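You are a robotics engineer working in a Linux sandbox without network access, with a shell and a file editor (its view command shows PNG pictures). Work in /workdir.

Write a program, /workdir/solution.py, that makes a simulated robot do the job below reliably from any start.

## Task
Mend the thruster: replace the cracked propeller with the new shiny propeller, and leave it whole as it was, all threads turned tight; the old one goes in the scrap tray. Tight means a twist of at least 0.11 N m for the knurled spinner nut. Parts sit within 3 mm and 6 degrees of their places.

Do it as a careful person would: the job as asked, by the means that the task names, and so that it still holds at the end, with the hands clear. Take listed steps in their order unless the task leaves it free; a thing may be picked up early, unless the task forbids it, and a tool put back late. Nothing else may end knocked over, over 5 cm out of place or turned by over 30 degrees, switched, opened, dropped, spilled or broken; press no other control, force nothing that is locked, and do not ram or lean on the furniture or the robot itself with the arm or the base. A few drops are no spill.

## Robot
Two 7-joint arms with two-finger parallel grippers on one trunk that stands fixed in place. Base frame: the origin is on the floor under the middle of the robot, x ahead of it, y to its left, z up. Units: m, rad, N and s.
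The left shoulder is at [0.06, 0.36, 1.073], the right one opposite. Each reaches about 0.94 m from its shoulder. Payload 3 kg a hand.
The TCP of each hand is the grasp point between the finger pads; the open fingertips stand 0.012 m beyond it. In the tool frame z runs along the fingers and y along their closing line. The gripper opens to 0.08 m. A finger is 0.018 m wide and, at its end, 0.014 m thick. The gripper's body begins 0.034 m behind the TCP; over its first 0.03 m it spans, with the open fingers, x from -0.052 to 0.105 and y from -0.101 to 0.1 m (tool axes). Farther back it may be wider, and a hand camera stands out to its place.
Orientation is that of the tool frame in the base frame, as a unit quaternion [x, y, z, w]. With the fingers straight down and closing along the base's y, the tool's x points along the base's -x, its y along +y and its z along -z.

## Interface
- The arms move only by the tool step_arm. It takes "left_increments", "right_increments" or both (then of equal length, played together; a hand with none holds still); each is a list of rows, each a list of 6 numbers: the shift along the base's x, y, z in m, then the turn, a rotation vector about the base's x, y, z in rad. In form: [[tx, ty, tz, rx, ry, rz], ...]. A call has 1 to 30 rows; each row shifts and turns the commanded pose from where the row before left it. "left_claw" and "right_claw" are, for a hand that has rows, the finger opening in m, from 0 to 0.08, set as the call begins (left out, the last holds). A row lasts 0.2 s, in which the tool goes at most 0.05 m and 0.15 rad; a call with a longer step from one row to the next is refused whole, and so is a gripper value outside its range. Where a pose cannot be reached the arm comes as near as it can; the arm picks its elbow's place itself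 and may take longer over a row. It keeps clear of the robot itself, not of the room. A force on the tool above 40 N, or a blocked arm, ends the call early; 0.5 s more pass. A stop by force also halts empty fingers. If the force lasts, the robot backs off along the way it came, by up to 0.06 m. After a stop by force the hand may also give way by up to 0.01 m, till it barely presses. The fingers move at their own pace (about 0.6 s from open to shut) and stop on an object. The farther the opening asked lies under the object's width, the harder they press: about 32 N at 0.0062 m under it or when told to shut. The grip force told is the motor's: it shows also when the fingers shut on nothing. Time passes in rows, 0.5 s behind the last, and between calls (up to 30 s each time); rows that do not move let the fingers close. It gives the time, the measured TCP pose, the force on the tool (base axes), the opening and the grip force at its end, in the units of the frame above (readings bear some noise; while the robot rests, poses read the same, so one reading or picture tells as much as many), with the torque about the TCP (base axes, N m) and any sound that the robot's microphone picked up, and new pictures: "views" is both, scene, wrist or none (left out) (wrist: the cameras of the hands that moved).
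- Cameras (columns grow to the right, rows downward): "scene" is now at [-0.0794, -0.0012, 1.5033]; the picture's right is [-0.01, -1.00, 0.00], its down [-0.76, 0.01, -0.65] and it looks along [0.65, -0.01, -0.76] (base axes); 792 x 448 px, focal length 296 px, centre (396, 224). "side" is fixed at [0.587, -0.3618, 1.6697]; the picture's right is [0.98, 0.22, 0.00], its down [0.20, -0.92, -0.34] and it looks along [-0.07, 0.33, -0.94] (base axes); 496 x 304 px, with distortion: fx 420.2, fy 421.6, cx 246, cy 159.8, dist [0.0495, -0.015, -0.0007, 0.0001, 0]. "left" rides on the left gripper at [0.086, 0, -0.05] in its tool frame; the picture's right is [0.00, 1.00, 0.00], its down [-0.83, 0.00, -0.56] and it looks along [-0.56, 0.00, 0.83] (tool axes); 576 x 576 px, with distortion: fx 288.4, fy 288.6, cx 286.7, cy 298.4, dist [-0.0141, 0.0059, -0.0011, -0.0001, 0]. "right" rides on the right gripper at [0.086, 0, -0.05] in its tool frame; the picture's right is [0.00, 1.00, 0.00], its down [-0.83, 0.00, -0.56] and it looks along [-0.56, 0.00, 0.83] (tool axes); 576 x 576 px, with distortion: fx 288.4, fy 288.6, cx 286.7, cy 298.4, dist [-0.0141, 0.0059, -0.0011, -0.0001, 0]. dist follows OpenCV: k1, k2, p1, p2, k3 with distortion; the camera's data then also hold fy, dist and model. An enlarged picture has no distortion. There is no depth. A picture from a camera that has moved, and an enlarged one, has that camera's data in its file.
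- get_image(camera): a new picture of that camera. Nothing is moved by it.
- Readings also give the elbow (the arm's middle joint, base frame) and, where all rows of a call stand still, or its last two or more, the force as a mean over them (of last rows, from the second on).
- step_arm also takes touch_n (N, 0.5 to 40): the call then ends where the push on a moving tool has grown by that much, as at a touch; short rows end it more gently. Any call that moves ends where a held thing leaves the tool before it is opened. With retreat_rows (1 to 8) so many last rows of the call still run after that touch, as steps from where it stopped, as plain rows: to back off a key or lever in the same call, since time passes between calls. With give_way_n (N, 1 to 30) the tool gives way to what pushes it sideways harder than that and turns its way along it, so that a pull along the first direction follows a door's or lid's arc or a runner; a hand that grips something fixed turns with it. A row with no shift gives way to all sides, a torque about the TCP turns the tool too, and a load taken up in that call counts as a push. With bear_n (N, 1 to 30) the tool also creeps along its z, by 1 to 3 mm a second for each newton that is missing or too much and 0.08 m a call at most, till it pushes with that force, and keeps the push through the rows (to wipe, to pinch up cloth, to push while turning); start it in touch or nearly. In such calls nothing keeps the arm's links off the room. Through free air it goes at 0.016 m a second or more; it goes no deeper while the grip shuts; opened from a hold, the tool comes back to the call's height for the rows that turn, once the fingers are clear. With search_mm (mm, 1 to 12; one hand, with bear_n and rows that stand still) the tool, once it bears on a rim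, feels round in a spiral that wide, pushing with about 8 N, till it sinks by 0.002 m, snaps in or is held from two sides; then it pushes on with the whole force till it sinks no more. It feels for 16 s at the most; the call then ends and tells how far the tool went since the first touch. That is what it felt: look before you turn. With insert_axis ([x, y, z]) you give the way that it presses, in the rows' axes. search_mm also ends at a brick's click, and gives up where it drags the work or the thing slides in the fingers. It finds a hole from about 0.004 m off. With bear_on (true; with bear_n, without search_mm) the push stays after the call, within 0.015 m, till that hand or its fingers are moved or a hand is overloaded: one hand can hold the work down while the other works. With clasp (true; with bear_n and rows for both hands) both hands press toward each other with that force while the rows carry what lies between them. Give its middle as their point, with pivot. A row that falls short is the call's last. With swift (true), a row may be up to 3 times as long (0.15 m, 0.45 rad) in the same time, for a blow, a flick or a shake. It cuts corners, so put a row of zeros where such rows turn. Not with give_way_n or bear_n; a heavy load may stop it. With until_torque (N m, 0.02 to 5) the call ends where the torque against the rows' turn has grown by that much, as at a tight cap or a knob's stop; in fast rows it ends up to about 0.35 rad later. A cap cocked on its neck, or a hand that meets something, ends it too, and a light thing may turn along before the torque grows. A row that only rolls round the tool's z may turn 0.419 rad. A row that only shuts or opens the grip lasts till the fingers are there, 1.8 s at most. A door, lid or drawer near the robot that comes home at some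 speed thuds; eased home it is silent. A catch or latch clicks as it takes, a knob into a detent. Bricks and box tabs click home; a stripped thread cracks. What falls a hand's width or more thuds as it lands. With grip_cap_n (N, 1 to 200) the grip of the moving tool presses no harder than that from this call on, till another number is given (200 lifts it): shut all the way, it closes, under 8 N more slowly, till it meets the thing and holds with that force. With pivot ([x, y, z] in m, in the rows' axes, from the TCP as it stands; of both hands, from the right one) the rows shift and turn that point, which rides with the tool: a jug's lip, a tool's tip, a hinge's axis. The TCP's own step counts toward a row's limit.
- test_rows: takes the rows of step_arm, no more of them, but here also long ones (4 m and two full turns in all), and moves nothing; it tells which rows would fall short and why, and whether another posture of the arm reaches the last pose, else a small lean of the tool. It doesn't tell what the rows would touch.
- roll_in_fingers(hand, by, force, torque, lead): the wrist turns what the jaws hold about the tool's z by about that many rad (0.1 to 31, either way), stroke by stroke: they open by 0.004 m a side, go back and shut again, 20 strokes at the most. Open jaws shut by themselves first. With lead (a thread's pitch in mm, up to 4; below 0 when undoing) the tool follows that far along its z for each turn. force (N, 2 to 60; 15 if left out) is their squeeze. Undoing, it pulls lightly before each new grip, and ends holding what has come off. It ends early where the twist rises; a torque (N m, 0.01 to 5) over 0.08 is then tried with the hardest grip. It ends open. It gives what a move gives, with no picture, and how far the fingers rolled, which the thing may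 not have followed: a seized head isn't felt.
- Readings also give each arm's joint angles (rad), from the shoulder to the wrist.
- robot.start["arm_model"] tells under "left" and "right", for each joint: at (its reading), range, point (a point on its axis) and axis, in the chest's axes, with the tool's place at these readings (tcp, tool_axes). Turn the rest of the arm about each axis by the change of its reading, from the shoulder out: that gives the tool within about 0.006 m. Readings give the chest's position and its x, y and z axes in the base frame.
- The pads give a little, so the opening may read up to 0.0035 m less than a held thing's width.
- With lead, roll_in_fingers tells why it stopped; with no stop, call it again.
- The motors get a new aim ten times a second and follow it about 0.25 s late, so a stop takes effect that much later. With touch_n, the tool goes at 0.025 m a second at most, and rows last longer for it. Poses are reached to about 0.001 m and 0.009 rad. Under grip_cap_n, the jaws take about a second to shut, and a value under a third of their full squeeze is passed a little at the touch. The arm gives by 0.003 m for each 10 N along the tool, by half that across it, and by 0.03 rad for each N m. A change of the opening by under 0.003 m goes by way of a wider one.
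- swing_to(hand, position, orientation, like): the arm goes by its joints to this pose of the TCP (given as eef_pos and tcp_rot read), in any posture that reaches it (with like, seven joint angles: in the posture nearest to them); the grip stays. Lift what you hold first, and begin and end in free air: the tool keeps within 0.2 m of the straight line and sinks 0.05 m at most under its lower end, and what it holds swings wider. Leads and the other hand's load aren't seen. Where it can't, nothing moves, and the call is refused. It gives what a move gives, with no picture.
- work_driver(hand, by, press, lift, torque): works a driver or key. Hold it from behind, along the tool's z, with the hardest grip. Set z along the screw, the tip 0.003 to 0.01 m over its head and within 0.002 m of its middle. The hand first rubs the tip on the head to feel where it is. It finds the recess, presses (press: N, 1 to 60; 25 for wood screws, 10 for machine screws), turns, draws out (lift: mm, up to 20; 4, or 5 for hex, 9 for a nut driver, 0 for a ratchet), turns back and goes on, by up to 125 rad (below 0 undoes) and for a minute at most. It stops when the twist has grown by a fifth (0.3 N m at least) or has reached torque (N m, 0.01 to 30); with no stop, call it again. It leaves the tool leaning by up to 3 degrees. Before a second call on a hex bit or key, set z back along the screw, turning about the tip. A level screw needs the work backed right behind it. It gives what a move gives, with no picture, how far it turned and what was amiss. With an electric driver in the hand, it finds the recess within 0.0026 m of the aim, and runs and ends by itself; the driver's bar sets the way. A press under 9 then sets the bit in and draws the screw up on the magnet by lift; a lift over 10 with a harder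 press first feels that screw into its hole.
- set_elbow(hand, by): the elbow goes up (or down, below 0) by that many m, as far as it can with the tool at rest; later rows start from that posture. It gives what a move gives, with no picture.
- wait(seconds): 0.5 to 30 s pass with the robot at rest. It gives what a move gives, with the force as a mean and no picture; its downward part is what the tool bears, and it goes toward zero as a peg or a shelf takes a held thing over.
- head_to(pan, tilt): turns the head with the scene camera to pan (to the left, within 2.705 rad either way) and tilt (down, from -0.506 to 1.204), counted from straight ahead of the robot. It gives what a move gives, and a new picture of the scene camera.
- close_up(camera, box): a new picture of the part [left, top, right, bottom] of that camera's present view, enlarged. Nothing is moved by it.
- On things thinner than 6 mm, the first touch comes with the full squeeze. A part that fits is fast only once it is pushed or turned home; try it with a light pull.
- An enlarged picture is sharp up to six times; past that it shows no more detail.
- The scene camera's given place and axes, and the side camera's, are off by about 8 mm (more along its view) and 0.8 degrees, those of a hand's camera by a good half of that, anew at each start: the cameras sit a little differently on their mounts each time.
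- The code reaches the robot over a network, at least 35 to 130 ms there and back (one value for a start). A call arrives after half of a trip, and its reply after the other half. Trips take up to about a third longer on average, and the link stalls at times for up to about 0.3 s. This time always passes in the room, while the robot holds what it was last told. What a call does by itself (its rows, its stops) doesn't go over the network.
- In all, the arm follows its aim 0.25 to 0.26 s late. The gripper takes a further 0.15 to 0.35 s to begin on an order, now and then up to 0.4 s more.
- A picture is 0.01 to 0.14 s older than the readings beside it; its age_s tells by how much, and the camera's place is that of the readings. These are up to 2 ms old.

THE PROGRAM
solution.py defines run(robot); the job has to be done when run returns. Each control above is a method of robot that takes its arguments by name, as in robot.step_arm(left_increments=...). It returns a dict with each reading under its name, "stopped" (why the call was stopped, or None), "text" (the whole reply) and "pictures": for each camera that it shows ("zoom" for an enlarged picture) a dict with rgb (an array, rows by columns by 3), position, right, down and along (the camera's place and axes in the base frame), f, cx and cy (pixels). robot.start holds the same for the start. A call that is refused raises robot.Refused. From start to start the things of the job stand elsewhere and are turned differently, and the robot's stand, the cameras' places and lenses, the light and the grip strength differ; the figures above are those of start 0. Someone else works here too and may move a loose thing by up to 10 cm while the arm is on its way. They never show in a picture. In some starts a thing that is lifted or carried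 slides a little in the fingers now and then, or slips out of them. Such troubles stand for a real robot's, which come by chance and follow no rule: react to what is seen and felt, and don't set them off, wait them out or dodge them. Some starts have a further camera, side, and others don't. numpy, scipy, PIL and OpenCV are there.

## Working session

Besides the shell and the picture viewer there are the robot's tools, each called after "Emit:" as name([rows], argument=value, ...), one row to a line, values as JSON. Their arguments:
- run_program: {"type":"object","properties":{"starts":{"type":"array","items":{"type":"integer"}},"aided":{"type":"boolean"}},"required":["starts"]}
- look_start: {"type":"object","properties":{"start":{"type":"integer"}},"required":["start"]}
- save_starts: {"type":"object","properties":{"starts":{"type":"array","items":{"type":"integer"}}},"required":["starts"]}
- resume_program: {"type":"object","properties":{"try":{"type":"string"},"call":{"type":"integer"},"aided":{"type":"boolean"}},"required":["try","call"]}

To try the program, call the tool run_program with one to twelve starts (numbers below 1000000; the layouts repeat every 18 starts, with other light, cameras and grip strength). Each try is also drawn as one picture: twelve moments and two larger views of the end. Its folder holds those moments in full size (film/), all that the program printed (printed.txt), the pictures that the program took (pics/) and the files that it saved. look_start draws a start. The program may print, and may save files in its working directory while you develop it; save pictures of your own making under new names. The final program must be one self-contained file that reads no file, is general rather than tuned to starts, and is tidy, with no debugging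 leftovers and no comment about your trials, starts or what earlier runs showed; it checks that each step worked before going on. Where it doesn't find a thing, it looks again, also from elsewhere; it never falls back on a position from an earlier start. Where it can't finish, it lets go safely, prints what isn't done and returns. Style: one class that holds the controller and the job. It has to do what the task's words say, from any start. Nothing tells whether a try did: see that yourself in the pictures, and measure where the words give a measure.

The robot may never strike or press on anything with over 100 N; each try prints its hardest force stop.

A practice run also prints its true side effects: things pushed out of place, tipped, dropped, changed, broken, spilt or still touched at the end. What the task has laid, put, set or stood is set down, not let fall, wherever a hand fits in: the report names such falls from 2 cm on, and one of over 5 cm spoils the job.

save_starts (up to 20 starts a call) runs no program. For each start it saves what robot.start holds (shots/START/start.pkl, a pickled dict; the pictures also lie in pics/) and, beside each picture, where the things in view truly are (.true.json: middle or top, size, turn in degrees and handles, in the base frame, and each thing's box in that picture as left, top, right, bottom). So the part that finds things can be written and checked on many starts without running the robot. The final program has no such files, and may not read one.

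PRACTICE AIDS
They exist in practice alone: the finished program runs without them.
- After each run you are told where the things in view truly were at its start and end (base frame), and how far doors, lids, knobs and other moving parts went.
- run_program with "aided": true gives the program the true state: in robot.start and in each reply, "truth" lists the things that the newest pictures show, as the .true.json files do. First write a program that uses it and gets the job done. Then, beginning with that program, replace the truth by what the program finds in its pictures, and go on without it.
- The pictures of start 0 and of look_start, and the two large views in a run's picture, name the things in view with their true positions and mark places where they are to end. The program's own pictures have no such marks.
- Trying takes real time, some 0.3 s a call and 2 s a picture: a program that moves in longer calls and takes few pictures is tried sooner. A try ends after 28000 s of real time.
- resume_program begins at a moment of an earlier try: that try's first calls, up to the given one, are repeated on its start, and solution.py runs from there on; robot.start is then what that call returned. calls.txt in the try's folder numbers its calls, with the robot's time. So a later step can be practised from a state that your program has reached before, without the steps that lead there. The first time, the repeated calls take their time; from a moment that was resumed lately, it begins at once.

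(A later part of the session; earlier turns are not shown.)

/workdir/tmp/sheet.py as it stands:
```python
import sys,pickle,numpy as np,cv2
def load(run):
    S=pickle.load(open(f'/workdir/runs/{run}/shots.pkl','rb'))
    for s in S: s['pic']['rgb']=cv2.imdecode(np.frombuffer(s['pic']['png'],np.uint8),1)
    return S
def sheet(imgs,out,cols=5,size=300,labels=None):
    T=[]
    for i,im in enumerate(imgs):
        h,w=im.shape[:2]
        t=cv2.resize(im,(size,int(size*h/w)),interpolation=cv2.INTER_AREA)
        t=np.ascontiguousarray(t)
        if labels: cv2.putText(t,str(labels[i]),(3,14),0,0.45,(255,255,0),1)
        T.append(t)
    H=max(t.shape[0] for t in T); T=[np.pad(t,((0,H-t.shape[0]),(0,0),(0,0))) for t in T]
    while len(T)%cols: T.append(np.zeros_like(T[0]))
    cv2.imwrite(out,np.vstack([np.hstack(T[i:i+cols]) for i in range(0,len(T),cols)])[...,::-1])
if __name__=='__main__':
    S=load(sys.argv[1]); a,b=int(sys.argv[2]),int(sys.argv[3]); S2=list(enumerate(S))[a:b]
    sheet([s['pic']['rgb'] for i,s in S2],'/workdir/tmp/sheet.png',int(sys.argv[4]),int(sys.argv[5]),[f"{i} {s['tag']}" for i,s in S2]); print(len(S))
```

```bash
cd /workdir; sed -n 420,860p main.py
```

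```text
        return view

    def look_at(self, name, pose, margin=0.012):
        return self.look(self.middle(name, pose), np.hypot(RADIUS[name], HEIGHT[name] / 2) + margin)

    @staticmethod
    def colour_mask(view, bands):
        """How much each pixel has one of these colours, from 0 to 1."""
        key = tuple(bands)
        if key not in view["masks"]:
            smooth = cv2.GaussianBlur(view["rgb"] / (255 * view["cast"]), (0, 0), 0.7)
            hue, saturation, value = cv2.split(cv2.cvtColor(smooth, cv2.COLOR_RGB2HSV))
            hue = (hue + 60) % 360 - 60
            mask = np.any([(hue > low) & (hue < high) & (saturation > pure) & (value > bright)
                           for low, high, pure, bright in bands], axis=0)
            view["masks"][key] = cv2.GaussianBlur(mask.astype(np.float32), (0, 0), 0.9)
        return view["masks"][key]

    @staticmethod
    def sample(image, pixels, outside=0.0):
        return map_coordinates(image, [pixels[..., 1], pixels[..., 0]], order=1, cval=outside)

    @staticmethod
    def fill_hull(size, pixels):
        image = np.zeros(size, np.float32)
        if len(pixels):
            cv2.fillConvexPoly(image, cv2.convexHull(np.clip(pixels, -3000, 3000).round().astype(np.int32)), 1.0)
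        return image

    def outline(self, name, view, pose, mount=None):
        """Points of the part (in its own frame) on its outline in this view, and their outward normals."""
        filled = np.zeros(view["rgb"].shape[:2], np.float32)
        spacing = max(2.0, RADIUS[name] / 20 / self.pixel_size(view, pose[0]))
        points, normals = [], []
        for piece in self.shapes[name]:
            pixels = np.clip(self.project(view, piece @ pose[1].T + pose[0], mount), -3000, 3000)
            start = cv2.convexHull(pixels.astype(np.float32), returnPoints=False)[:, 0]
            cv2.fillConvexPoly(filled, np.round(pixels[start] * 16).astype(np.int32), 1.0, shift=4)
            end = np.roll(start, -1)
            sides = pixels[end] - pixels[start]
            lengths = np.hypot(*sides.T) + 1e-9
            run = np.r_[0, np.cumsum(lengths)]
            marks = np.arange(spacing / 2, run[-1], spacing)
            side = np.searchsorted(run, marks) - 1
            share = ((marks - run[side]) / lengths[side])[:, None]
            points.append(piece[start[side]] * (1 - share) + piece[end[side]] * share)
            normals.append(sides[side, ::-1] * [1, -1] / lengths[side, None])
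        points, normals = np.vstack(points), np.vstack(normals)
        placed = points @ pose[1].T + pose[0]
        beyond = self.project(view, placed, mount) + 2.5 * normals
        bare = self.sample(filled, beyond, outside=1.0) < 0.2
        if view["on_hand"]:
            bare &= ~self.behind_fingers(view, placed, beyond)
        return points[bare], normals[bare]

    def behind_fingers(self, view, points, pixels):
        position, axes, opening = view["tool"]
        finger = np.array([[x, opening / 2 + y, z] for x in (-0.01, 0.01)
                           for y, z in ((0, 0.013), (0.015, 0.013), (0, -0.04), (0.03, -0.04))])
        covered = sum(self.fill_hull(view["rgb"].shape[:2], self.project(view, finger * [1, side, 1] @ axes.T + position))
                      for side in (-1, 1))
        return (self.sample(covered, pixels) > 0.2) & ((points - position) @ axes[:, 0] < 0.009)

    def edge_pairs(self, name, view, pose, reach, mount=None):
        """Outline points, their normals and the nearest edges of the part's colour, and the share paired."""
        points, normals = self.outline(name, view, pose, mount)
        pixels = self.project(view, points @ pose[1].T + pose[0], mount)
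        span = np.clip(reach / self.pixel_size(view, pose[0]), 2, 150)
        steps = np.linspace(-span, span, 2 * int(min(span, 40)) + 1)
        level = self.sample(self.colour_mask(view, COLOURS[name]),
                            pixels[:, None] + normals[:, None] * steps[:, None], outside=np.nan) - 0.5
        leaving = (level[:, :-1] > 0) & (level[:, 1:] <= 0)
        row = np.flatnonzero(leaving.any(axis=1))
        at = np.where(leaving[row], abs(steps[:-1] + steps[1:]), np.inf).argmin(axis=1)
        offset = steps[at] + (steps[1] - steps[0]) * level[row, at] / (level[row, at] - level[row, at + 1])
        edges = pixels[row] + normals[row] * offset[:, None]
        return points[row], normals[row], edges, span, len(row) / max(len(points), 30)

    def fit(self, name, views, pose, spread, reach=0.008, calibrate=False):
        """Move a pose till its outlines lie on the edges in the views.

        spread says how far it may be off sideways, in height, in tilt and in yaw; a held part can
        only tilt about the line between the pads. Gives the share of the outlines that lies on
        edges, and the pose.
        """
        sideways, height, tilt, yaw = spread
        held = name == self.held
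        frame, pivot = (views[0]["tool"][1], GRIP_HEIGHT[name]) if held else (np.eye(3), HEIGHT[name] / 2)
        scale = np.r_[sideways, sideways, height, tilt * (not held), tilt, yaw * bool(SYMMETRY[name]),
                      np.repeat(MOUNT_SPREAD, 3) * calibrate, 0.7]

        def unpack(values):
            change = values * scale
            axes = self.rotation(frame @ change[3:6]) @ pose[1]
            position = pose[0] + frame @ change[:3] + (pose[1] - axes)[:, 2] * pivot
            return (position, axes), self.mount + change[6:12], change[12]

        def misfit(values, pairs):
            (position, axes), mount, blur = unpack(values)
            return np.concatenate([
                ((self.project(view, points @ axes.T + position, mount) - edges) * normals).sum(axis=1) + blur
                for view, (points, normals, edges, _, _) in zip(views, pairs)])

        values, free = np.zeros(13), np.eye(13)[scale > 0]
        for distance in np.geomspace(reach, 0.001, 9):
            current, mount, _ = unpack(values)
            pairs = [self.edge_pairs(name, view, current, distance, mount) for view in views]
            error = misfit(values, pairs)
            if len(error) < 10:
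                return 0.0, pose
            slopes = np.array([(misfit(values + 1e-4 * unit, pairs) - error) / 1e-4 for unit in free])
            spans = np.concatenate([np.full(len(pair[0]), pair[3]) for pair in pairs])
            weighted = slopes * 40 * len(views) / len(error) / (1 + (3 * error / spans) ** 2)
            values -= np.linalg.solve(weighted @ slopes.T + np.eye(len(free)), weighted @ error + free @ values) @ free
        found, self.mount, _ = unpack(values)
        slack = max(0.0007, RADIUS[name] / 36)
        return np.mean([self.edge_pairs(name, view, found, slack)[4] for view in views]), found

    def fit_upright(self, name, views, position, height_spread, tilt_spread=0.0):
        """The best fit of a standing part at any yaw."""
        yaws = np.arange(0, SYMMETRY[name] or 0.1, TURN / 12)
        return max((self.fit(name, views, (position, self.rotation(UP * yaw)),
                             (0.02, height_spread, tilt_spread, 0.4), reach=0.6 * RADIUS[name]) for yaw in yaws),
                   key=lambda result: result[0])

    def fit_tipped(self, name, views, place):
        """The best fit of a part that lies any way round; that is then tried finely rolled, and the other way up."""
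        def best(starts, roll_step):
            return max((self.fit(name, views, (position, axes @ self.rotation(UP * roll)),
                                 (0.02, 0.02, 0.5, 0.5), reach=0.6 * RADIUS[name])
                        for position, axes in starts for roll in np.arange(0, SYMMETRY[name] or 0.1, roll_step)),
                       key=lambda result: result[0])

        ways = [Rotation.from_euler("ZY", [heading, tilt]).as_matrix() for tilt in np.radians([0, 45, 90, 135, 180])
                for heading in np.arange(8 if 0 < tilt < 3 else 1) * TURN / 8]
        _, (foot, axes) = best([(place - axes[:, 2] * HEIGHT[name] * BULK, axes) for axes in ways], TURN / 8)
        flipped = [(foot + axes[:, 2] * HEIGHT[name] * share, axes * [1, -1, -1]) for share in (BULK, 2 * BULK)]
        return best([(foot, axes)] + flipped, TURN / 24)

    def sightings(self, name, views, heights):
        """Places at these heights over the table where all views show the part's colour, likeliest first."""
        layers = []
        for height in heights:
            plans = [self.sample(self.colour_mask(view, COLOURS[name]),
                                 self.project(view, self.cells + UP * (self.table + height))) for view in views]
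            core, round_it = (cv2.GaussianBlur(np.min(plans, axis=0), (0, 0), share * RADIUS[name] / MAP_CELL)
                              for share in (0.6, 1.8))
            layers.append(core - 1.5 * round_it)
            if self.table_top is not None and height > RADIUS[name] + 0.015:
                layers[-1] *= self.apart(self.cells, self.axis) < 0.07
        density = np.max(layers, axis=0) * ~self.under_leaflet()
        if self.table_top is not None:
            density *= self.fill_hull(density.shape, np.argwhere(self.table_top)[:, ::-1])
        peaks = (density == cv2.dilate(density, np.ones((7, 7)))) & (density > 0.06)
        places = self.cells[peaks] + UP * (self.table + np.array(heights)[np.argmax(layers, axis=0)[peaks], None])
        return places[np.argsort(-density[peaks])[:8]]

    def sight_upright(self, name, views, foot):
        """The best fit among all sightings of a part that stands this high over the table."""
        places = self.sightings(name, views, [foot + HEIGHT[name] * BULK])
        return max((self.fit_upright(name, views, self.upright(place, foot)[0], 0.02) for place in places),
                   key=lambda result: result[0], default=(0.0, None))

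    # ------------------------------------------------------------------ finding the work

    def centre_map(self, place):
        steps = np.arange(-MAP_REACH, MAP_REACH, MAP_CELL)
        self.cells = np.stack(np.meshgrid(steps, steps, [0.0], indexing="ij"), axis=-1)[:, :, 0] + place * FLAT

    def spot_work(self):
        """Find the tray in the head camera, the table's height from its size, and the parts round it."""
        mask = (self.colour_mask(self.scene, COLOURS["tray"]) > 0.5).astype(np.uint8)
        _, _, stats, centres = cv2.connectedComponentsWithStats(mask)
        for blob in 1 + np.argsort(-stats[1:, cv2.CC_STAT_AREA])[:3]:
            origin, (direction,) = self.rays(self.scene, centres[[blob]])
            slant = abs(direction[2]) / (direction @ self.scene["axes"][2]) ** 3
            place = origin + direction * self.scene["f"] * np.sqrt(0.014 * slant / stats[blob, cv2.CC_STAT_AREA])
            view = self.look(place, 0.12, scene=True)
            score, tray = self.fit_upright("tray", [view], place - UP * HEIGHT["tray"] / 2, 0.1)
            if score < GOOD_FIT:
                continue
            self.table = tray[0][2]
            self.centre_map(tray[0])
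            score, guard = self.sight_upright("guard", [self.look(tray[0], 0.3, scene=True)], SEAT["guard"])
            if score < GOOD_FIT - 0.2:
                continue
            self.axis, self.poses = guard[0] * FLAT, {"tray": tray, "guard": guard}
            self.centre_map(self.axis)
            score, new = self.sight_upright("new", [self.look(guard[0], 0.3, scene=True)], 0.0)
            if score > GOOD_FIT - 0.2:
                self.poses["new"] = new
            return True
        return False

    def park(self, hand):
        """Bring an arm in, high and out of the way."""
        self.use(hand)
        place = self.shoulder() * [1, 0.85, 1] + [0.27, 0, 0.18]
        self.move(place, 0.0, 0.0)

    def choose_arm(self):
        if not self.spot_work():
            self.park("left")
            self.park("right")
            for pan in (0.0, 0.7, -0.7, 1.4, -1.4):
                self.scene = self.as_view(self.robot.head_to(pan=pan, tilt=0.85)["pictures"]["scene"])
                if self.spot_work():
                    break
            else:
                raise RuntimeError("the thruster and the tray are not to be seen")
        places = np.array([pose[0] for pose in self.poses.values()])
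        near, far = sorted(("left", "right"), key=lambda hand: (self.apart(places, self.shoulder(hand)) ** 4).sum())
        self.park(far)
        self.use(near)

    def overview(self, aside=0.0):
        """Two wide pictures of the work from high up, a little apart."""
        yaw = self.heading(self.axis - self.shoulder()) + aside
        views = []
        for shift in (-0.06, 0.06):
            place = self.axis + self.rotation(UP * yaw) @ [-0.11, shift, 0]
            self.go_to_look(place, yaw, SURVEY_HEIGHT)
            views.append(self.look())
        self.eye["cast"] = views[0]["cast"]
        return views

    def map_leaflet(self, views):
        """The leaflet is the plane that most of the detail above the table lies on."""
        sift = cv2.SIFT_create(contrastThreshold=0.02)
        (keys_a, marks_a), (keys_b, marks_b) = (
            sift.detectAndCompute(cv2.cvtColor(view["rgb"], cv2.COLOR_RGB2GRAY), None) for view in views)
        matches = cv2.BFMatcher(cv2.NORM_L2, crossCheck=True).match(marks_a, marks_b)
        origin_a, rays_a = self.rays(views[0], np.array([keys_a[match.queryIdx].pt for match in matches]))
        origin_b, rays_b = self.rays(views[1], np.array([keys_b[match.trainIdx].pt for match in matches]))
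        across = np.cross(rays_a, rays_b)
        size = np.linalg.norm(across, axis=1) + 1e-9
        depth = (np.cross(origin_b - origin_a, rays_b) * across).sum(axis=1) / size ** 2
        points = origin_a + rays_a * depth[:, None]
        points = points[(abs(across @ (origin_b - origin_a)) / size < 0.003)
                        & (abs(points[:, 2] - self.table - 0.18) < 0.16)
                        & (abs(self.apart(points, self.axis) - 0.23) < 0.17)]
        if len(points) < 15:
            return
        trios = points[np.random.default_rng(0).integers(len(points), size=(3, 400))]
        normals = np.cross(trios[1] - trios[0], trios[2] - trios[0])
        near = abs(((points[:, None] - trios[0]) * normals).sum(axis=2)) < 0.005 * np.linalg.norm(normals, axis=1)
        points = points[near[:, near.sum(axis=0).argmax()]]
        if len(points) < 15:
            return
        centre = points.mean(axis=0)
        normal = np.linalg.svd(points - centre, full_matrices=False)[2][2]
        along = np.cross(UP, normal) / np.linalg.norm(normal[:2])
        rise = np.cross(normal, along)
        offsets = (points - centre) @ along
        self.leaflet = np.array([centre + along * offset + rise * (height - centre[2]) / rise[2]
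                                 for offset in np.arange(offsets.min() - 0.04, offsets.max() + 0.045, 0.012)
                                 for height in np.arange(self.table, points[:, 2].max() + 0.04, 0.01)])

    def map_table(self, views):
        """Mark the cells that have the colour that prevails round the thruster."""
        ring = (abs(self.apart(self.cells, self.axis) - 0.11) < 0.03) & ~self.under_leaflet()
        top = np.zeros(ring.shape, bool)
        for view in views:
            pixels = self.project(view, self.cells + UP * self.table)
            red, green, blue = (np.log(4 + self.sample(channel, pixels))
                                for channel in cv2.split(cv2.GaussianBlur(view["rgb"].astype(np.float32), (0, 0), 1.2)))
            colour = np.stack([(red - green) / 0.08, (blue - green) / 0.08, green / 0.7], axis=-1)
            hidden = self.fill_hull(view["rgb"].shape[:2], self.project(view, self.leaflet))
            top |= ((np.linalg.norm(colour - np.median(colour[ring], axis=0), axis=-1) < 1)
                    & (self.sample(hidden, pixels) < 0.5))
        _, labels = cv2.connectedComponents(cv2.morphologyEx(top.astype(np.uint8), cv2.MORPH_OPEN, np.ones((3, 3))))
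        self.table_top = labels == np.bincount(labels[ring & top]).argmax()

    def feel_knob(self, force):
        """Height of the guard's knob, touched with shut fingers."""
        top = self.axis + UP * (self.table + SEAT["guard"] + HEIGHT["guard"] + FINGERTIP)
        self.travel(self.axis, height=TRAVEL_HEIGHT + 0.015, opening=0.0)
        self.set_fingers(0.0)
        if not self.move(top - UP * 0.018, pace=0.004, touch_n=force):
            raise RuntimeError("the guard's knob is not where it was seen")
        height = self.tool()[0][2] - FINGERTIP
        self.back_off(0.02)
        return height

    def calibrate(self, views, guard):
        """Find the hand camera's true mount and the guard's pose, with which all views agree."""
        sight = guard[0] - views[0]["origin"]
        guesses = [sight * share for share in (0, -0.03, 0.03, -0.06, 0.06)]
        trials = []
        for guess in guesses + list(0.008 * np.vstack([np.eye(3), -np.eye(3)])):
            self.mount, pose = np.zeros(6), (guard[0] + guess, guard[1])
            for reach in (0.02, 0.005):
                score, pose = self.fit("guard", views, pose, (0.01, 0.01, 0, 0.2), reach, calibrate=True)
            trials.append((score, pose, self.mount))
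            if score > GOOD_FIT + 0.2:
                break
        score, pose, self.mount = max(trials, key=lambda trial: trial[0])
        if score < GOOD_FIT:
            raise RuntimeError("the pictures of the guard do not agree")
        return pose

    def survey(self):
        """Find the thruster and all round it, and calibrate the hand camera on the guard."""
        self.choose_arm()
        for aside in (0.0, 0.7, -0.7):
            far = self.overview(aside)
            score, guard = self.sight_upright("guard", far, SEAT["guard"])
            if score > GOOD_FIT - 0.15:
                break
        else:
            raise RuntimeError("the hand camera does not find the guard")
        self.poses = {"guard": guard}
        self.axis, self.table = guard[0] * FLAT, guard[0][2] - SEAT["guard"]
        self.map_leaflet(far)

        near = []
        low, high = self.yaw_range(self.axis)
        for yaw in sorted(np.linspace(low + 0.1, high - 0.1, 4), reverse=self.yaw > (low + high) / 2):
            self.go_to_look(self.axis, yaw, TRAVEL_HEIGHT + 0.025)
            near.append(self.look_at("guard", guard, 0.015))
        guard = self.calibrate(far + near, guard)
        self.poses["guard"], self.axis, self.table = guard, guard[0] * FLAT, guard[0][2] - SEAT["guard"]

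        self.table = self.feel_knob(3) - HEIGHT["guard"] - SEAT["guard"]
        guard = self.axis + UP * (self.table + SEAT["guard"]), guard[1]
        _, guard = self.fit("guard", far + near, guard, (0.005, 0, 0, 0.1), calibrate=True)
        self.poses["guard"], self.axis = guard, guard[0] * FLAT
        self.first_yaw["guard"] = self.heading(guard[1][:, 0])
        for name in ("old", "nut"):
            self.poses[name] = self.upright(self.axis, SEAT[name])
        self.map_leaflet(far)
        self.map_table(far)
        for name in ("tray", "new"):
            score, pose = self.sight_upright(name, far, 0.0)
            if score > GOOD_FIT:
                self.poses[name] = pose
            else:
                self.find(name)

    def inspect(self, name, place):
        """Look at one place from two sides; how well the part is seen there, and its pose."""
        outward = (place - self.shoulder()) * FLAT
        stand = place * FLAT - outward * max(0.0, 1 - (UPRIGHT_REACH - 0.02) / np.linalg.norm(outward))
        low, high = self.yaw_range(stand)
        first = np.clip(self.yaw, low, high) if self.apart(stand, place) < 0.01 else self.heading(outward) - 0.6
        views = []
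        for yaw in (first, first + (1.2 if first < (low + high) / 2 else -1.2)):
            self.go_to_look(stand, yaw, max(TRAVEL_HEIGHT, place[2] - self.table + 1.6 * HEIGHT[name]))
            views.append(self.look(place, RADIUS[name] + HEIGHT[name] / 2 + 0.012))
        score, pose = self.fit_upright(name, views, place - UP * HEIGHT[name] * BULK, 0.01, 0.15)
        if name != "tray" and (score < 0.9 or abs(pose[0][2] - self.table) > 0.003):
            tipped_score, tipped = self.fit_tipped(name, views, place)
            if name == "nut" and tipped_score > GOOD_FIT:   # from above, its outline is the same either way up
                views.append(self.look_across(name, tipped))
                score, pose = self.fit_tipped(name, views, self.bulk(name, tipped))
            elif tipped_score > score + 0.03:
                score, pose = tipped_score, tipped
        if self.tilt(pose) < 0.06 and abs(pose[0][2] - self.table) < 0.0025:
            pose = self.upright(pose[0], 0.0, self.heading(pose[1][:, 0]))
        if name in ("old", "new") and self.is_other_propeller(name, views, pose):
            score = 0.0
        return score, pose

    def look_across(self, name, pose):
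        """A slanting view across a part's axis, from a side where nothing hides it."""
        place, obstacles, options = self.bulk(name, pose), self.obstacles(name), []
        for yaw in np.arange(-TURN, TURN, TURN / 24):
            ahead = self.rotation(UP * yaw)[:, 0]
            hidden = max(0.0, 0.04 - self.apart(obstacles, place - 0.04 * ahead).min())
            stand = self.upright(place - 0.1 * ahead, TRAVEL_HEIGHT)[0]
            options.append((3 * abs(ahead @ pose[1][:, 2]) + 60 * hidden, stand, yaw, 0.0, 0.08))
        _, *hand_pose = self.best_hand_pose(options, name)
        if hand_pose:
            self.go_to_look(*hand_pose[:2])
        return self.look_at(name, pose)

    def is_other_propeller(self, name, views, pose):
        """The cracked one has green marks on its blades; where these face down, its place has to tell."""
        if self.tilt(pose) > 1.0:
            return self.apart(pose[0], self.poses["new" if name == "old" else "old"][0]) < 0.02
        blades = np.array([piece.mean(axis=0) + 0.7 * (piece - piece.mean(axis=0))
                           for piece in self.shapes[name][1:]]) @ pose[1].T + pose[0]
        marks = np.mean([self.sample(self.colour_mask(view, [VERDIGRIS]), self.project(view, blades)) for view in views])
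        return (marks > 0.02) != (name == "old")

    def unlikely(self, name, place):
        """Ranks sightings: far from where the part was, or at another part, they are looked at later."""
        far = name in self.poses and self.apart(place, self.poses[name][0]) > 0.15
        return far + 2 * any(self.apart(place, pose[0]) < RADIUS[other]
                             for other, pose in self.poses.items() if other not in (name, "tray"))

    def find(self, name):
        """The pose of a loose part: where it was last, else wherever a search shows it."""
        score, pose, enough = 0.0, None, GOOD_FIT + 0.15
        if name in self.poses:
            score, pose = self.inspect(name, self.bulk(name, self.poses[name]))
            if np.linalg.norm(pose[0] - self.poses[name][0]) < 0.005:
                enough = GOOD_FIT
        for aside in (0.0, 0.9, -0.9, 0.0):
            if score > enough:
                break
            places = self.sightings(name, self.overview(aside), np.arange(0.01, 0.1, 0.01))
            for place in sorted(places, key=lambda place: self.unlikely(name, place))[:3]:
                if score <= enough:
                    score, pose = max((score, pose), self.inspect(name, place), key=lambda result: result[0])
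            enough = max(enough - 0.15, GOOD_FIT - 0.15)
        if score <= enough:
            raise RuntimeError(f"the {LABEL[name]} is nowhere to be seen")
        return self.remember(name, pose)

    def remember(self, name, pose):
        """Note a part's pose: of those that look alike, the one that is least turned from its last."""
        if name in self.poses and SYMMETRY[name]:
            alike = [pose[1] @ self.rotation(UP * turn) for turn in np.arange(0, TURN - 0.1, SYMMETRY[name])]
            pose = pose[0], max(alike, key=lambda axes: np.trace(axes.T @ self.poses[name][1]))
        self.poses[name] = pose
        return pose

    def notice_moves(self, *ignored):
        """Look whether someone has moved another loose part to near the hand."""
        view, moved = self.look(), False
        for name in self.loose_parts(*ignored) + ["tray"]:
            last = self.poses[name][0]
            for place in self.sightings(name, [view], [HEIGHT[name] * BULK]):
                if self.apart(place, self.aim) < 0.17 and 0.015 < self.apart(place, last) < 0.15:
                    score, pose = self.fit_upright(name, [view], self.upright(place, 0.0)[0], 0.0)
                    if score > GOOD_FIT:
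                        if self.apart(pose[0], last) > 0.01:
                            self.remember(name, pose)
                            moved = True
                        break
        return moved

    # ------------------------------------------------------------------ handling parts

    def grip_place(self, point, axes):
        """Where the TCP goes to take this point between the pads, the fingertips off the table."""
        position = point - PAD_DEPTH * axes[:, 2]
        tips = position[2] + FINGERTIP * axes[2, 2] - 0.009 * abs(axes[2, 0])
        return position + axes[:, 2] * max(0.0, self.table + 0.0015 - tips) / axes[2, 2]
```

```bash
cd /workdir; sed -n 860,1290p main.py
```

```text
    @staticmethod
    def grip_point(name, pose):
        return pose[0] + pose[1][:, 2] * GRIP_HEIGHT[name]

    def proper_grips(self, name, pose):
        """Grips across the part's axis; the more askew to it, and the deeper in its blades, the dearer."""
        axis, points = pose[1][:, 2], self.points(name, pose)
        yaws = np.arange(-TURN, TURN, TURN / 36)
        if np.sin(self.tilt(pose)) > 0.15:
            yaws = self.heading(axis) + np.add.outer(np.arange(-3, 4) * TURN / 2, [-0.3, -0.15, 0, 0.15, 0.3]).ravel()
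        for yaw in yaws:
            for lean in LEANS:
                axes = self.attitude(yaw, lean)
                position = self.grip_place(self.grip_point(name, pose), axes)
                x, y, z = ((points - position) @ axes).T
                fouling = np.min([0.009 - abs(x), abs(y) - GRIP_WIDTH[name] / 2 - 0.001, FINGERTIP - z], axis=0).max()
                askew = np.arccos(np.clip(-axes[:, 2] @ axis, -1, 1))
                cost = 10 * askew + 10 * abs(axes[:, 1] @ axis) + 400 * max(0.0, fouling)
                if cost < ROUGH - 3:
                    yield cost, position, yaw, lean, GRIP_WIDTH[name] + SLACK

    def rough_grips(self, name, pose):
        """Grips any way across the part, good enough to lift it out of a tight place."""
        points = self.points(name, pose)
        centre = self.grip_point(name, pose) if name == "guard" else self.bulk(name, pose)
        for yaw in np.arange(-TURN, TURN, TURN / 36):
            for lean in LEANS[1::2]:
                axes = self.attitude(yaw, lean)
                for higher in (0.0, 0.004):
                    position = self.grip_place(centre + UP * higher, axes)
                    x, y, z = ((points - position) @ axes).T
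                    across = y[(abs(x) < 0.0105) & (z < FINGERTIP + 0.0015)]
                    if len(across) and np.ptp(across) < 0.07:
                        yield (ROUGH + 100 * np.ptp(across) + 2 * abs(lean) + 300 * higher,
                               position + axes[:, 1] * (across.max() + across.min()) / 2, yaw, lean,
                               np.ptp(across) + 0.01)

    def grips(self, name, pose):
        """All grips on the part but those that have been tried in vain."""
        return [grip for grip in (*self.proper_grips(name, pose), *self.rough_grips(name, pose))
                if not any(self.apart(pose[0], place) < 0.004 and abs(grip[2] - yaw) < 0.35
                           and (grip[0] < ROUGH) == proper for place, yaw, proper in self.failed_grips)]

    def approach(self, name, position, yaw, lean, opening):
        """Bring the open fingers round the part; False if things are no longer where they were seen."""
        axes = self.attitude(yaw, lean)
        above = position - STAND_OFF * axes[:, 2]
        self.travel(above, yaw, lean, max(TRAVEL_HEIGHT, above[2] - self.table), opening)
        if self.notice_moves(name):
            return False
        for stage in (STAND_OFF, 0.0):
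            target, pose = position - stage * axes[:, 2], self.poses[name]
            if self.move(target, pace=0.005, touch_n=6) and np.linalg.norm(self.aim - target) > 0.003:
                raise RuntimeError(f"the hand met something beside the {LABEL[name]}")
            self.pause(1.0)
            if not self.on_thruster(name, pose):
                score, seen = self.fit(name, [self.look_at(name, pose)], pose, (0.005, 0, 0, 0.1), 0.005)
                if score < (0.25 if stage else 0.1) or score > GOOD_FIT and self.apart(seen[0], pose[0]) > 0.005:
                    return False
                if score > GOOD_FIT:
                    self.poses[name], position = seen, position + (seen[0] - pose[0]) * FLAT
        self.move(position, yaw, lean)
        self.settle()
        return True

    def loose_parts(self, *without):
        return [name for name in ("guard", "nut", "new")
                if name not in (self.held, *without) and not self.on_thruster(name, self.poses[name])]

    def in_the_way(self, name, grips, cost):
        """A loose part nearby without which there would be a much better grip, or None."""
        near = [other for other in self.loose_parts(name) if self.apart(self.poses[other][0], self.poses[name][0]) < 0.16]
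        if near and self.best_hand_pose(grips, name, *near)[0] + 3 < cost:
            return min(near, key=lambda other: self.best_hand_pose(grips, name, other)[0])
        return None

    def pick(self, name, shifts=2):
        """Grip a part wherever it is, moving at most so many others out of the way; tells if the grip is proper."""
        for _ in range(6):
            pose = self.poses[name] if self.on_thruster(name, self.poses[name]) else self.find(name)
            grips = self.grips(name, pose)
            cost, *hand_pose = self.best_hand_pose(grips, name)
            other = shifts and self.in_the_way(name, grips, cost)
            if other:
                shifts -= 1
                self.pick(other, shifts=0)
                self.set_aside()
                continue
            if not hand_pose:
                raise RuntimeError(f"there is no room for the hand at the {LABEL[name]}")
            self.failed_grips.append((pose[0], hand_pose[1], cost < ROUGH))
            if self.approach(name, *hand_pose):
                self.grasp(name, rough=cost > ROUGH)
                self.note_grip(self.poses[name], squared=cost < ROUGH)
                self.failed_grips.clear()
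                return cost < ROUGH
            self.back_off()
            self.pause(2.0)
        raise RuntimeError(f"the {LABEL[name]} does not stay put")

    def note_grip(self, pose, squared=True):
        """Note the held part's pose in the tool frame; in a proper grip the pads have centred and squared it."""
        position, axes = self.tool()
        grip, turned = (self.grip_point(self.held, pose) - position) @ axes, axes.T @ pose[1]
        if squared:
            axis = turned[:, 2] * [1, 0, 1] / np.linalg.norm(turned[::2, 2])
            grip, turned = grip * [1, 0, 1], self.rotation(np.cross(turned[:, 2], axis)) @ turned
        self.in_hand = grip - turned[:, 2] * GRIP_HEIGHT[self.held], turned

    def held_pose(self):
        position, axes = self.tool()
        return position + axes @ self.in_hand[0], axes @ self.in_hand[1]

    def check_grip(self):
        """Look how the held part sits now, since it may have slid."""
        self.pause(0.5)
        name, (position, axes) = self.held, self.held_pose()
        views = [self.look_at(name, (position, axes))]
        score, seen = max((self.fit(name, views, (position - UP * slide, axes), (0.0001, 0.004, 0.03, 0.1))
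                           for slide in (0.0, 0.007)), key=lambda result: result[0])
        if score > GOOD_FIT:
            change = axes.T @ seen[1]
            if np.linalg.norm(seen[0] - position) < 0.003 and change[2, 2] > np.cos(0.06):
                seen = position, axes @ self.rotation(UP * self.heading(change[:, 0]))
            self.note_grip(seen, squared=abs(self.in_hand[1][1, 2]) < 0.01)
        return self.held_pose()

    def hang(self, lean):
        """How far the held part reaches under the TCP at this lean."""
        axes = self.attitude(0.0, lean)
        return -self.points(self.held, (axes @ self.in_hand[0], axes @ self.in_hand[1]))[:, 2].min()

    def plan_placing(self, place, height, yaw=None):
        """Hand pose that stands the held part there as upright as it can, turned to yaw if one is given.

        A part that will still lie is turned so that the hand can come at its top end.
        """
        name, (offset, held_axes) = self.held, self.in_hand
        turns, unturned = np.arange(-36, 37) * TURN / 36, self.yaw
        if yaw is not None:
            turns, unturned = np.arange(-6, 7) * SYMMETRY[name], yaw - self.heading(FINGERS_DOWN @ held_axes[:, 0])
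        level = np.arctan2(-held_axes[0, 2], -held_axes[2, 2])
        level = level if abs(level) > 0.04 else 0.0
        leans = np.r_[np.clip(level, LEANS[0], LEANS[-1]), LEANS]
        heights = [self.table + height + self.hang(lean) for lean in leans]
        obstacles, options, opening = self.obstacles(), [], self.held_width + SLACK
        for turn in turns:
            hand_yaw, cost = unturned + turn, 0.4 * (name == "guard") * abs(self.wrap(turn))
            if abs(level) > 0.9:
                again, toward = self.upright(place, 0.03)[0], hand_yaw + (level < 0) * TURN / 2
                cost += min(3.0, *(self.strain(again, toward - whole, -0.8, opening, obstacles) for whole in (0, TURN)))
            for lean, tcp_height in zip(leans, heights):
                position = (place - self.attitude(hand_yaw, lean) @ offset) * FLAT + UP * tcp_height
                options.append((cost + 10 * abs(lean - level), position, hand_yaw, lean, opening))
        best = self.best_hand_pose(options)
        if best[0] == np.inf:
            raise RuntimeError(f"there is no room to put the {LABEL[name]} in place")
        return best[1:4]

    def carry(self, place, height, yaw=None):
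        """Take the held part over everything to above this place; gives the hand pose that sets it there."""
        position, hand_yaw, lean = self.plan_placing(place, height, yaw)
        obstacles = self.obstacles()
        way = np.linspace(self.aim, position, 12)[:, None]
        hang = max(self.hang(between) for between in np.linspace(self.lean, lean, 5))
        below = obstacles[self.apart(obstacles, way).min(axis=0) < max(hang, RADIUS[self.held]) + 0.012]
        top = below[:, 2].max(initial=self.table) - self.table
        self.travel(position, hand_yaw, lean, top + hang + 0.014)
        self.check_grip()
        return self.plan_placing(place, height, yaw)

    def set_down(self, place, height=0.0):
        """Carry the held part there, lower it till it touches and let go."""
        name = self.held
        position, yaw, lean = self.carry(place, height)
        if self.notice_moves():
            raise RuntimeError(f"things have been moved round the place for the {LABEL[name]}")
        self.go(position * FLAT + UP * self.aim[2], yaw, lean)
        self.move(position - UP * 0.025, pace=0.005, touch_n=3)
        if abs(self.aim[2] - position[2]) > 0.003:
            lowest = self.points(name, self.check_grip())[:, 2].min()
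            if lowest > self.table + height + 0.01:
                self.table_top &= self.apart(self.cells, place) > 0.03
                raise RuntimeError(f"the {LABEL[name]} did not come down on its place")
        self.poses[name] = self.held_pose()
        self.release()
        self.back_off()

    def set_aside(self):
        self.set_down(self.free_spot(self.held))

    def fetch(self, name):
        """Take a part in hand along its axis; one that has tipped or is hard to get at is first stood elsewhere."""
        for _ in range(7):
            if self.pick(name) and self.in_hand[1][2, 2] < -np.cos(0.08):
                return
            self.set_aside()
        raise RuntimeError(f"the {LABEL[name]} cannot be stood upright")

    def hold_over_shaft(self, name, height, yaw=None):
        """Hold the part straight above the shaft; gives the TCP's position with the part at this height."""
        position, hand_yaw, lean = self.carry(self.axis, height, yaw)
        if abs(lean) > 0.12:
            raise RuntimeError(f"the {LABEL[name]} has tilted in the fingers")
        self.go(position * FLAT + UP * self.aim[2], hand_yaw, lean)
        self.settle()
        return position

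    def thread_on(self, name, height, yaw=None):
        """Lower the held part over the shaft's tip till it rests at this height."""
        for _ in range(3):
            position = self.hold_over_shaft(name, height, yaw)
            over_tip = position + UP * (SHAFT_TIP - height)
            self.go(over_tip + UP * 0.004, pace=0.01)
            self.settle()
            self.move(position - UP * 0.004, pace=0.003, touch_n=5)
            if self.aim[2] > position[2] + 0.002:
                self.step([np.zeros(6)] * 3, bear_n=8, search_mm=4)
                self.take_pose_as_aim()
            pose = self.check_grip()
            if pose[0][2] < self.table + height + 0.002:
                return
            self.go(over_tip + UP * 0.01, pace=0.01)
        raise RuntimeError(f"the {LABEL[name]} does not go onto the shaft")

    # ------------------------------------------------------------------ the nut

    def regrip_nut(self, yaw, height):
        """Take a fresh grip on the nut, whose foot is so high over the table."""
        self.held = None
        self.set_fingers(GRIP_WIDTH["nut"] + SLACK)
        self.poses["nut"] = self.upright(self.axis, height)
        position = self.grip_place(self.grip_point("nut", self.poses["nut"]), FINGERS_DOWN)
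        if np.linalg.norm(position - self.aim) > 0.004 or self.lean:
            self.move(position, lean=0.0, pace=0.01, touch_n=8)
        self.move(position, yaw, turn=0.4)
        self.settle()
        self.grasp("nut")
        self.note_grip(self.poses["nut"])
        self.feel_axis()

    def feel_axis(self):
        """Shut on the nut, the fingers are centred on the shaft along their closing line."""
        position, axes = self.tool()
        closing = axes[:, 1] * FLAT
        self.axis = self.axis + 0.6 * closing * ((position + PAD_DEPTH * axes[:, 2] - self.axis) @ closing)

    def turn_nut(self, yaw, turn=0.3, **options):
        """Turn the gripped nut, following its thread; gives the stop and the height that it gained."""
        start = self.yaw
        stopped = self.move(self.aim + UP * THREAD_PITCH * (yaw - start) / TURN, yaw, turn=turn, **options)
        self.feel_axis()
        return stopped, THREAD_PITCH * (self.yaw - start) / TURN

    def unscrew_nut(self):
        """Undo the nut stroke by stroke, till a light pull lifts it."""
        low, high = self.yaw_range(self.axis)
        height = max(SEAT["nut"], self.poses["nut"][0][2] - self.table)
        self.travel(self.axis, opening=GRIP_WIDTH["nut"] + SLACK)
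        for stroke in range(16):
            self.regrip_nut(low + 0.1 * (stroke % 2), height)
            _, gained = self.turn_nut(high)
            height = min(height + gained, SEAT["nut"] + THREAD_LENGTH)
            if height > SEAT["nut"] + THREAD_LENGTH / 2:
                self.note_grip(self.upright(self.axis, height))
                rest = self.aim
                if not self.move(rest + UP * 0.012, pace=0.0025, touch_n=5):
                    return
                self.move(rest)
        raise RuntimeError("the nut does not come off")

    def screw_nut(self, height):
        """Run the nut down from this height over the table and tighten it."""
        low, high = self.yaw_range(self.axis)
        for _ in range(14):
            self.regrip_nut(high, height)
            stopped, gained = self.turn_nut(low, until_torque=0.1)
            height += gained
            if stopped or height < SEAT["nut"]:
                height = max(self.nut_height(), SEAT["nut"])
                if height < SEAT["nut"] + 0.0015 and self.tighten_nut(high):
                    return
        raise RuntimeError("the nut does not run down its thread")

    def nut_height(self):
        """How high over the table the nut's foot is seen on the shaft."""
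        self.release()
        self.pause(0.5)
        pose = self.poses["nut"]
        score, seen = self.fit("nut", [self.look_at("nut", pose)], pose, (0.0002, 0.004, 0, 0))
        if score < GOOD_FIT - 0.1:
            self.poses["nut"] = self.upright(self.axis, 0.0)
            raise RuntimeError("the nut is not on the shaft")
        return seen[0][2] - self.table

    def tighten_nut(self, yaw):
        """Turn on by small steps till the twist is felt over several of them."""
        self.regrip_nut(yaw, SEAT["nut"])
        twists = []
        for _ in range(36):
            self.turn_nut(self.yaw - 0.06)
            twists.append(self.read("moment")[2])
            if sum(twists[-5:]) / 5 > FIRM_TWIST:
                return True
        return np.mean(twists[-16:]) > TIGHT_TWIST

    # ------------------------------------------------------------------ the job

    def take_off(self, name):
        """Take a part off the thruster and stand it on the table."""
        if not self.on_thruster(name, self.poses[name]):
            self.find(name)
        if name == "nut" and self.on_thruster(name, self.poses[name]):
            self.unscrew_nut()
        else:
            self.pick(name)
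        self.set_aside()

    def scrap_old_propeller(self):
        self.find("tray")
        if "new" not in self.first_yaw:
            self.travel(self.axis)
            self.pause(0.5)
            views = [self.look_at("old", self.poses["old"])]
            _, pose = max((self.fit("old", views, self.upright(self.axis, SEAT["old"], yaw), (0.0003, 0, 0, 0.3))
                           for yaw in np.arange(6) * TURN / 18), key=lambda result: result[0])
            self.poses["old"], self.first_yaw["new"] = pose, self.heading(pose[1][:, 0])
        self.pick("old")
        self.set_down(self.poses["tray"][0], TRAY_FLOOR)
        if not self.is_scrapped():
            raise RuntimeError("the cracked propeller is not in the tray")

    def is_scrapped(self):
        tray, old = self.find("tray"), self.find("old")
        offset = (self.bulk("old", old) - tray[0]) @ tray[1]
        return abs(offset[:2]).max() < 0.025 and self.points("old", old)[:, 2].min() < self.table + 0.01

    def fit_new_propeller(self):
        self.fetch("new")
        self.thread_on("new", SEAT["new"], self.first_yaw["new"])
        off = self.heading(self.held_pose()[1][:, 0]) - self.first_yaw["new"]
        self.move(yaw=self.yaw - self.wrap(off, SYMMETRY["new"]))
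        self.poses["new"] = self.held_pose()
        self.release()
        self.back_off()

    def refit_nut(self):
        if not self.on_thruster("nut", self.poses["nut"]):
            self.fetch("nut")
            self.thread_on("nut", SEAT["nut"] + THREAD_LENGTH)
            self.poses["nut"] = self.upright(self.axis, SEAT["nut"] + THREAD_LENGTH)
        self.screw_nut(self.poses["nut"][0][2] - self.table)
        self.poses["nut"] = self.upright(self.axis, SEAT["nut"])
        self.release()
        self.back_off()

    def refit_guard(self):
        self.fetch("guard")
        position = self.hold_over_shaft("guard", SEAT["guard"], self.first_yaw["guard"])
        self.move(position - UP * 0.008, pace=0.004, touch_n=10)
        pose = self.check_grip()
        if pose[0][2] > self.table + SEAT["guard"] + 0.004:
            raise RuntimeError("the guard does not go onto its seat")
        self.poses["guard"] = pose
        self.release()
        self.back_off()
        if abs(self.feel_knob(12) - HEIGHT["guard"] - SEAT["guard"] - self.table) > 0.001:
            raise RuntimeError("the guard is not home")

    def let_go(self):
        """Stand whatever is held on the table, or else lower it where it is, and take the hand back."""
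        for last_resort in (False, False, True):
            if self.held and not self.on_thruster(self.held, self.held_pose()):
                try:
                    if last_resort:
                        self.move(self.aim * FLAT + UP * self.table, pace=0.005, touch_n=3)
                    else:
                        self.set_aside()
                except self.troubles as trouble:
                    print(f"Trouble while letting go: {trouble}")
        if self.held:
            self.poses[self.held] = self.held_pose()
            self.release()
        self.back_off()

    def attempt(self, step):
        """Do a step; after a trouble, free the hand and take the step up again from how things now lie."""
        for _ in range(8):
            try:
                step()
                return True
            except self.troubles as trouble:
                print(f"Trouble: {trouble}")
                if self.axis is None:
                    return False
                self.let_go()
        return False

    def run(self):
        steps = [
            ("find the thruster", self.survey),
            ("take off the guard", lambda: self.take_off("guard")),
            ("take off the nut", lambda: self.take_off("nut")),
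            ("put the cracked propeller in the scrap tray", self.scrap_old_propeller),
            ("fit the new propeller", self.fit_new_propeller),
            ("screw the nut on tight", self.refit_nut),
            ("snap the guard back on", self.refit_guard),
            ("leave the cracked propeller in the tray", lambda: self.is_scrapped() or self.scrap_old_propeller()),
        ]
        for index, (_, step) in enumerate(steps):
            if not self.attempt(step):
                print("Not done: " + "; ".join(words for words, _ in steps[index:]))
                break
        else:
            print("The thruster is mended.")
        if self.axis is not None:
            self.move(self.aim * FLAT + UP * (self.table + SURVEY_HEIGHT), opening=0.08)


def run(robot):
    ThrusterRepair(robot).run()
```

```bash
cd /workdir; cat tmp/pics.py; cat tmp/show.py; cat tmp/debug.py; cat mk.sh; cat tmp/tumble.py; ls runs/032_start68 | head -20; tail -20 runs/032_start68/printed.txt
```

```text
import sys; sys.path.insert(0,'/workdir/tmp')
from sheet import sheet
import cv2
run=sys.argv[3]; ids=sys.argv[4].split(',')
sheet([cv2.imread(f'/workdir/runs/{run}/pics/{i}_zoom.png')[...,::-1].copy() for i in ids],'/workdir/tmp/sheet.png',int(sys.argv[2]),int(sys.argv[1]),ids)
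import sys,pickle; sys.path.insert(0,'/workdir'); sys.path.insert(0,'/workdir/tmp')
from main import *; from sheet import sheet
def restore(run):
    D=pickle.load(open(f'/workdir/runs/{run}/dump.pkl','rb')); j=ThrusterRepair.__new__(ThrusterRepair); j.shapes=j.build_shapes(); j.held=None
    for k,v in D['state'].items(): setattr(j,k,v)
    j.shoulder=lambda hand=None:np.array([0.06,0.36 if j.hand=='left' else -0.36,1.073])
    for v in D['views']: v['rgb']=cv2.imdecode(np.frombuffer(v['png'],np.uint8),1); v['masks']={}
    if 'cast' not in D['views'][0]:
        c=j.colour_cast([v for v in D['views'] if v['on_hand']][0]['rgb'])
        for v in D['views']: v['cast']=c if v['on_hand'] else j.colour_cast(D['views'][2]['rgb'])
    return j,D
def overlay(j,name,v,pose,mask=False):
    im=v['rgb'].copy()
    if mask: im[j.colour_mask(v,COLOURS[name])>0.5]//=2; im[...,2][j.colour_mask(v,COLOURS[name])>0.5]=255
    if pose is not None:
        P,_=j.outline(name,v,pose)
        for u in j.project(v,P@pose[1].T+pose[0]).round().astype(int).tolist(): cv2.circle(im,tuple(u),1,(0,255,0),-1)
    return im
if __name__=='__main__':
    # show.py size cols run:view[:m] ...  (best fit that used this view)
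    ims=[];lab=[];cache={}
    for a in sys.argv[3:]:
        run,ids,*m=a.split(':')
        if run not in cache: cache[run]=restore(run)
        j,D=cache[run]
        for i in map(int,ids.split(',')):
            F=[f for f in D['fits'] if i in f[2]]; v=D['views'][i]
            if F: f=max(F,key=lambda f:f[3]); j.mount=f[5]; ims.append(overlay(j,f[1],v,f[4],bool(m))); lab.append(f'{run[4:]} {i} {f[1]} {f[3]:.2f}')
            else: ims.append(v['rgb']); lab.append(f'{run[4:]} {i}')
    sheet(ims,'/workdir/tmp/sheet.png',int(sys.argv[2]),int(sys.argv[1]),lab)


# ---- development wrapper ----
import pickle, time, traceback
_Base = ThrusterRepair
np.set_printoptions(suppress=True, linewidth=200)
class ThrusterRepair(_Base):
    def __init__(s, robot):
        s.f = open('log.txt', 'w'); s.T = {}; s.fits = []; s.nv = 0; s.depth = 0; s.views = []
        super().__init__(robot); s.truth(robot.start)
        s.rng = np.random.default_rng(int(np.asarray(robot.start['pictures']['scene']['rgb'], np.int64).sum())); s.drop_at = None; s.drops = 0
    def carry(s, *a):
        if s.rng.random() < DROP and s.drops < 4: s.drop_at = s.reading['time'] + s.rng.uniform(0.3, 3.5)
        try: return super().carry(*a)
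        finally: s.drop_at = None
    def say(s, *a): print('%6.1f' % s.reading['time'], *a, file=s.f, flush=True)
    def truth(s, o):
        for t in o.get('truth', []):
            if 'centre' in t:
                k = [n for w, n in (('shiny', 'new'), ('cracked', 'old'), ('nut', 'nut'), ('guard', 'guard'), ('tray', 'tray'), ('leaflet', 'leaflet')) if w in t['name']]
                if k: s.T[k[0]] = t
    def tr(s, name, pose):
        t = s.T.get(name)
        if not t or pose is None: return ''
        c = s.middle(name, pose); e = c - t['centre']
        if name in ('old', 'new'): e = e + _Base.rotation(UP * np.radians(t['yaw'])) @ [0.006, 0, 0]
        return 'err %s dyaw %.0f ttilt %s' % (np.round(e * 1000, 1), np.degrees(s.wrap(s.heading(pose[1][:, 0]) - np.radians(t['yaw']), SYMMETRY[name] or 1e-9)), t['tilt'])
    def ps(s, pose): return 'None' if not pose else '%s tilt %.0f yaw %.0f' % (np.round(pose[0], 4), np.degrees(s.tilt(pose)), np.degrees(s.heading(pose[1][:, 0])))
    def step(s, rows, opening=None, **o):
        if s.held and s.drop_at and s.reading['time'] + 0.2 * len(rows) + 0.5 > s.drop_at:
            k = int(np.clip((s.drop_at - s.reading['time']) / 0.2 - 1, 0, len(rows) - 1)); s.drop_at = None; s.drops += 1
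            if k: super().step(rows[:k], opening, **o)
            s.say('DROP', s.held, s.read('eef_pos')); super().step(rows[k:], s.held_width + 0.008, **o); s.pause(0.5); super().step([[0, 0, 0.02, 0, 0, 0]]); rows, opening = [np.zeros(6)], 0.0
        r = super().step(rows, opening, **o); s.truth(s.reading); t = s.reading['text'].split('\n')
        ex = [l[:60] for l in t if l.startswith('heard') or 'short' in l or 'search' in l or 'felt' in l or 'sank' in l]
        if 'search_mm' in o: ex = [l[:200] for l in t if not l.startswith(('left', 'right', 'chest', 'head ', 'time', 'truth'))][:3]
        d = np.sum(rows, 0)
        s.say(' m%d' % len(rows), s.read('eef_pos'), 'y%.0f' % np.degrees(s.heading(s.tool()[1][:, 1]) - TURN / 4), 'F', np.round(s.read('contact_force')).astype(int), 'M', s.read('moment')[2], 'w', s.read('gripper_width'), {k: v for k, v in o.items() if 'incr' not in k and 'claw' not in k} or '', (r or '')[r.find(':') + 2:][:48] if r else '', ex or '')
        return r
    def look(s, *a, **k):
        v = super().look(*a, **k); v['id'] = s.nv; s.nv += 1; s.views.append(v); return v
    def note(s, tag, name, views, r):
        s.say(tag, name, [v.get('id') for v in views], '%.2f' % r[0], s.ps(r[1]), s.tr(name, r[1]))
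        s.fits.append((tag, name, [v.get('id') for v in views], r[0], r[1], s.mount.copy(), s.T.get(name)))
    def fit(s, name, views, *a, **k):
        r = super().fit(name, views, *a, **k)
        if not s.depth: s.note('FIT', name, views, r)
        if k.get('calibrate'): s.say('MOUNT', np.round(s.mount * 1000, 1))
        return r
    def nested(s, fn, tag, name, views, *a):
        s.depth += 1; t = time.process_time(); r = fn(name, views, *a); s.depth -= 1
        s.note(tag + '(%.0fs)' % (time.process_time() - t), name, views, r); return r
    def notice_moves(s, *a):
        r = super().notice_moves(*a)
        if r: s.say('MOVED', {k: np.round(p[0], 3).tolist() for k, p in s.poses.items()})
        return r
    def approach(s, name, *a):
        s.say('APPROACH', name, 'tilt %.0f yaw %.0f lean %.0f open %.0f' % (np.degrees(s.tilt(s.poses[name])), np.degrees(a[1]), np.degrees(a[2]), 1000 * a[3]), 'proper' if s.failed_grips[-1][2] else 'ROUGH'); return super().approach(name, *a)
    def fit_upright(s, *a): return s.nested(super().fit_upright, 'UPR', *a)
    def fit_tipped(s, *a): return s.nested(super().fit_tipped, 'TIP', *a)
    def free_spot(s, name):
        p = super().free_spot(name); s.say('SPOT', name, np.round(p, 3)); return p
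    def regrip_nut(s, yaw, h):
        super().regrip_nut(yaw, h); s.say('AXIS', np.round(s.axis[:2], 4), 'h %.4f' % h, s.T.get('nut', {}).get('centre', ''), s.T.get('nut', {}).get('yaw', ''))
    def note_grip(s, pose, **k):
        super().note_grip(pose, **k)
        if s.held != 'nut' or not s.on_thruster('nut', pose): s.say('GRIP', s.held, np.round(s.in_hand[0] * 1000, 1), np.round(s.in_hand[1][:, 2], 2))
    def tighten_nut(s, yaw):
        s.tw = []; r = super().tighten_nut(yaw); s.say('TIGHT', r, ' '.join('%d' % (100 * t) for t in s.tw), 'grip', s.read('grasp_force')); return r
    def turn_nut(s, *a, **k):
        r = super().turn_nut(*a, **k)
        if hasattr(s, 'tw'): s.tw.append(s.read('moment')[2])
        return r
    def attempt(s, step):
        s.say('STEP', getattr(step, '__name__', ''), 'table', s.table, 'axis', s.axis)
        def w():
            try: step()
            except Exception as e: s.say('TROUBLE', e); raise
        r = super().attempt(w)
        return r and not (STOP_AFTER and step.__name__ == STOP_AFTER)
    def run(s):
        try: super().run()
        except Exception: print(traceback.format_exc()[-700:])
        V = [dict({k: x for k, x in v.items() if k not in ('rgb', 'masks')}, png=cv2.imencode('.png', v['rgb'])[1].tobytes()) for v in s.views]
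        pickle.dump(dict(views=V, fits=s.fits, state={k: getattr(s, k) for k in ('first_yaw', 'yaw', 'table', 'axis', 'cells', 'table_top', 'failed_grips', 'leaflet', 'poses', 'mount', 'hand')}, T=s.T), open('dump.pkl', 'wb'))
#!/bin/bash
# mk.sh [stop_after] : solution.py = program + development wrapper
cd /workdir; cat main.py tmp/debug.py > solution.py; echo "STOP_AFTER = '$1'; DROP = ${DROP:-0}" >> solution.py; python -m py_compile solution.py && echo built
_Dev = ThrusterRepair
class ThrusterRepair(_Dev):
    tumbled = ()
    def set_down(s, place, height=0.0):
        if s.held in TUMBLE and s.held not in s.tumbled:
            name = s.held; s.tumbled += (name,)
            position, yaw, lean = s.carry(place, height)
            for _ in range(200):
                l = s.rng.choice([-1, 1]) * s.rng.uniform(0.5, 0.95); y = s.yaw + s.rng.uniform(-2, 2); p = place * FLAT + UP * (s.table + s.hang(l) + s.rng.uniform(0.02, 0.06))
                if s.strain(p, y, l, 0.05, s.obstacles()) < 0.4: break
            s.travel(p, y, l, TRAVEL_HEIGHT); s.go(p); s.say('DROP', name, 'lean', l, p)
            s.step([np.zeros(6)], 0.05); s.pause(2.0); s.step([[0, 0, 0.02, 0, 0, 0]] * 2); s.step([np.zeros(6)], 0.0); s.take_pose_as_aim(); s.move()
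        super().set_down(place, height)
    def fetch(s, name):
        if name == 'new' and name in TUMBLE and name not in s.tumbled: s.pick(name); s.set_aside()
        super().fetch(name)
calls.txt
dump.pkl
film
film.png
log.txt
pics
printed.txt
solution.py
Trouble: the guard slipped out of the fingers
Trouble: the nut slipped out of the fingers
Trouble: there is no room for the hand at the nut
Trouble: there is no room for the hand at the nut
Trouble: there is no room for the hand at the nut
Trouble: there is no room for the hand at the nut
Trouble: there is no room for the hand at the nut
Trouble: there is no room for the hand at the nut
Trouble: there is no room for the hand at the nut
Not done: take off the nut; put the cracked propeller in the scrap tray; fit the new propeller; screw the nut on tight; snap the guard back on; leave the cracked propeller in the tray
```

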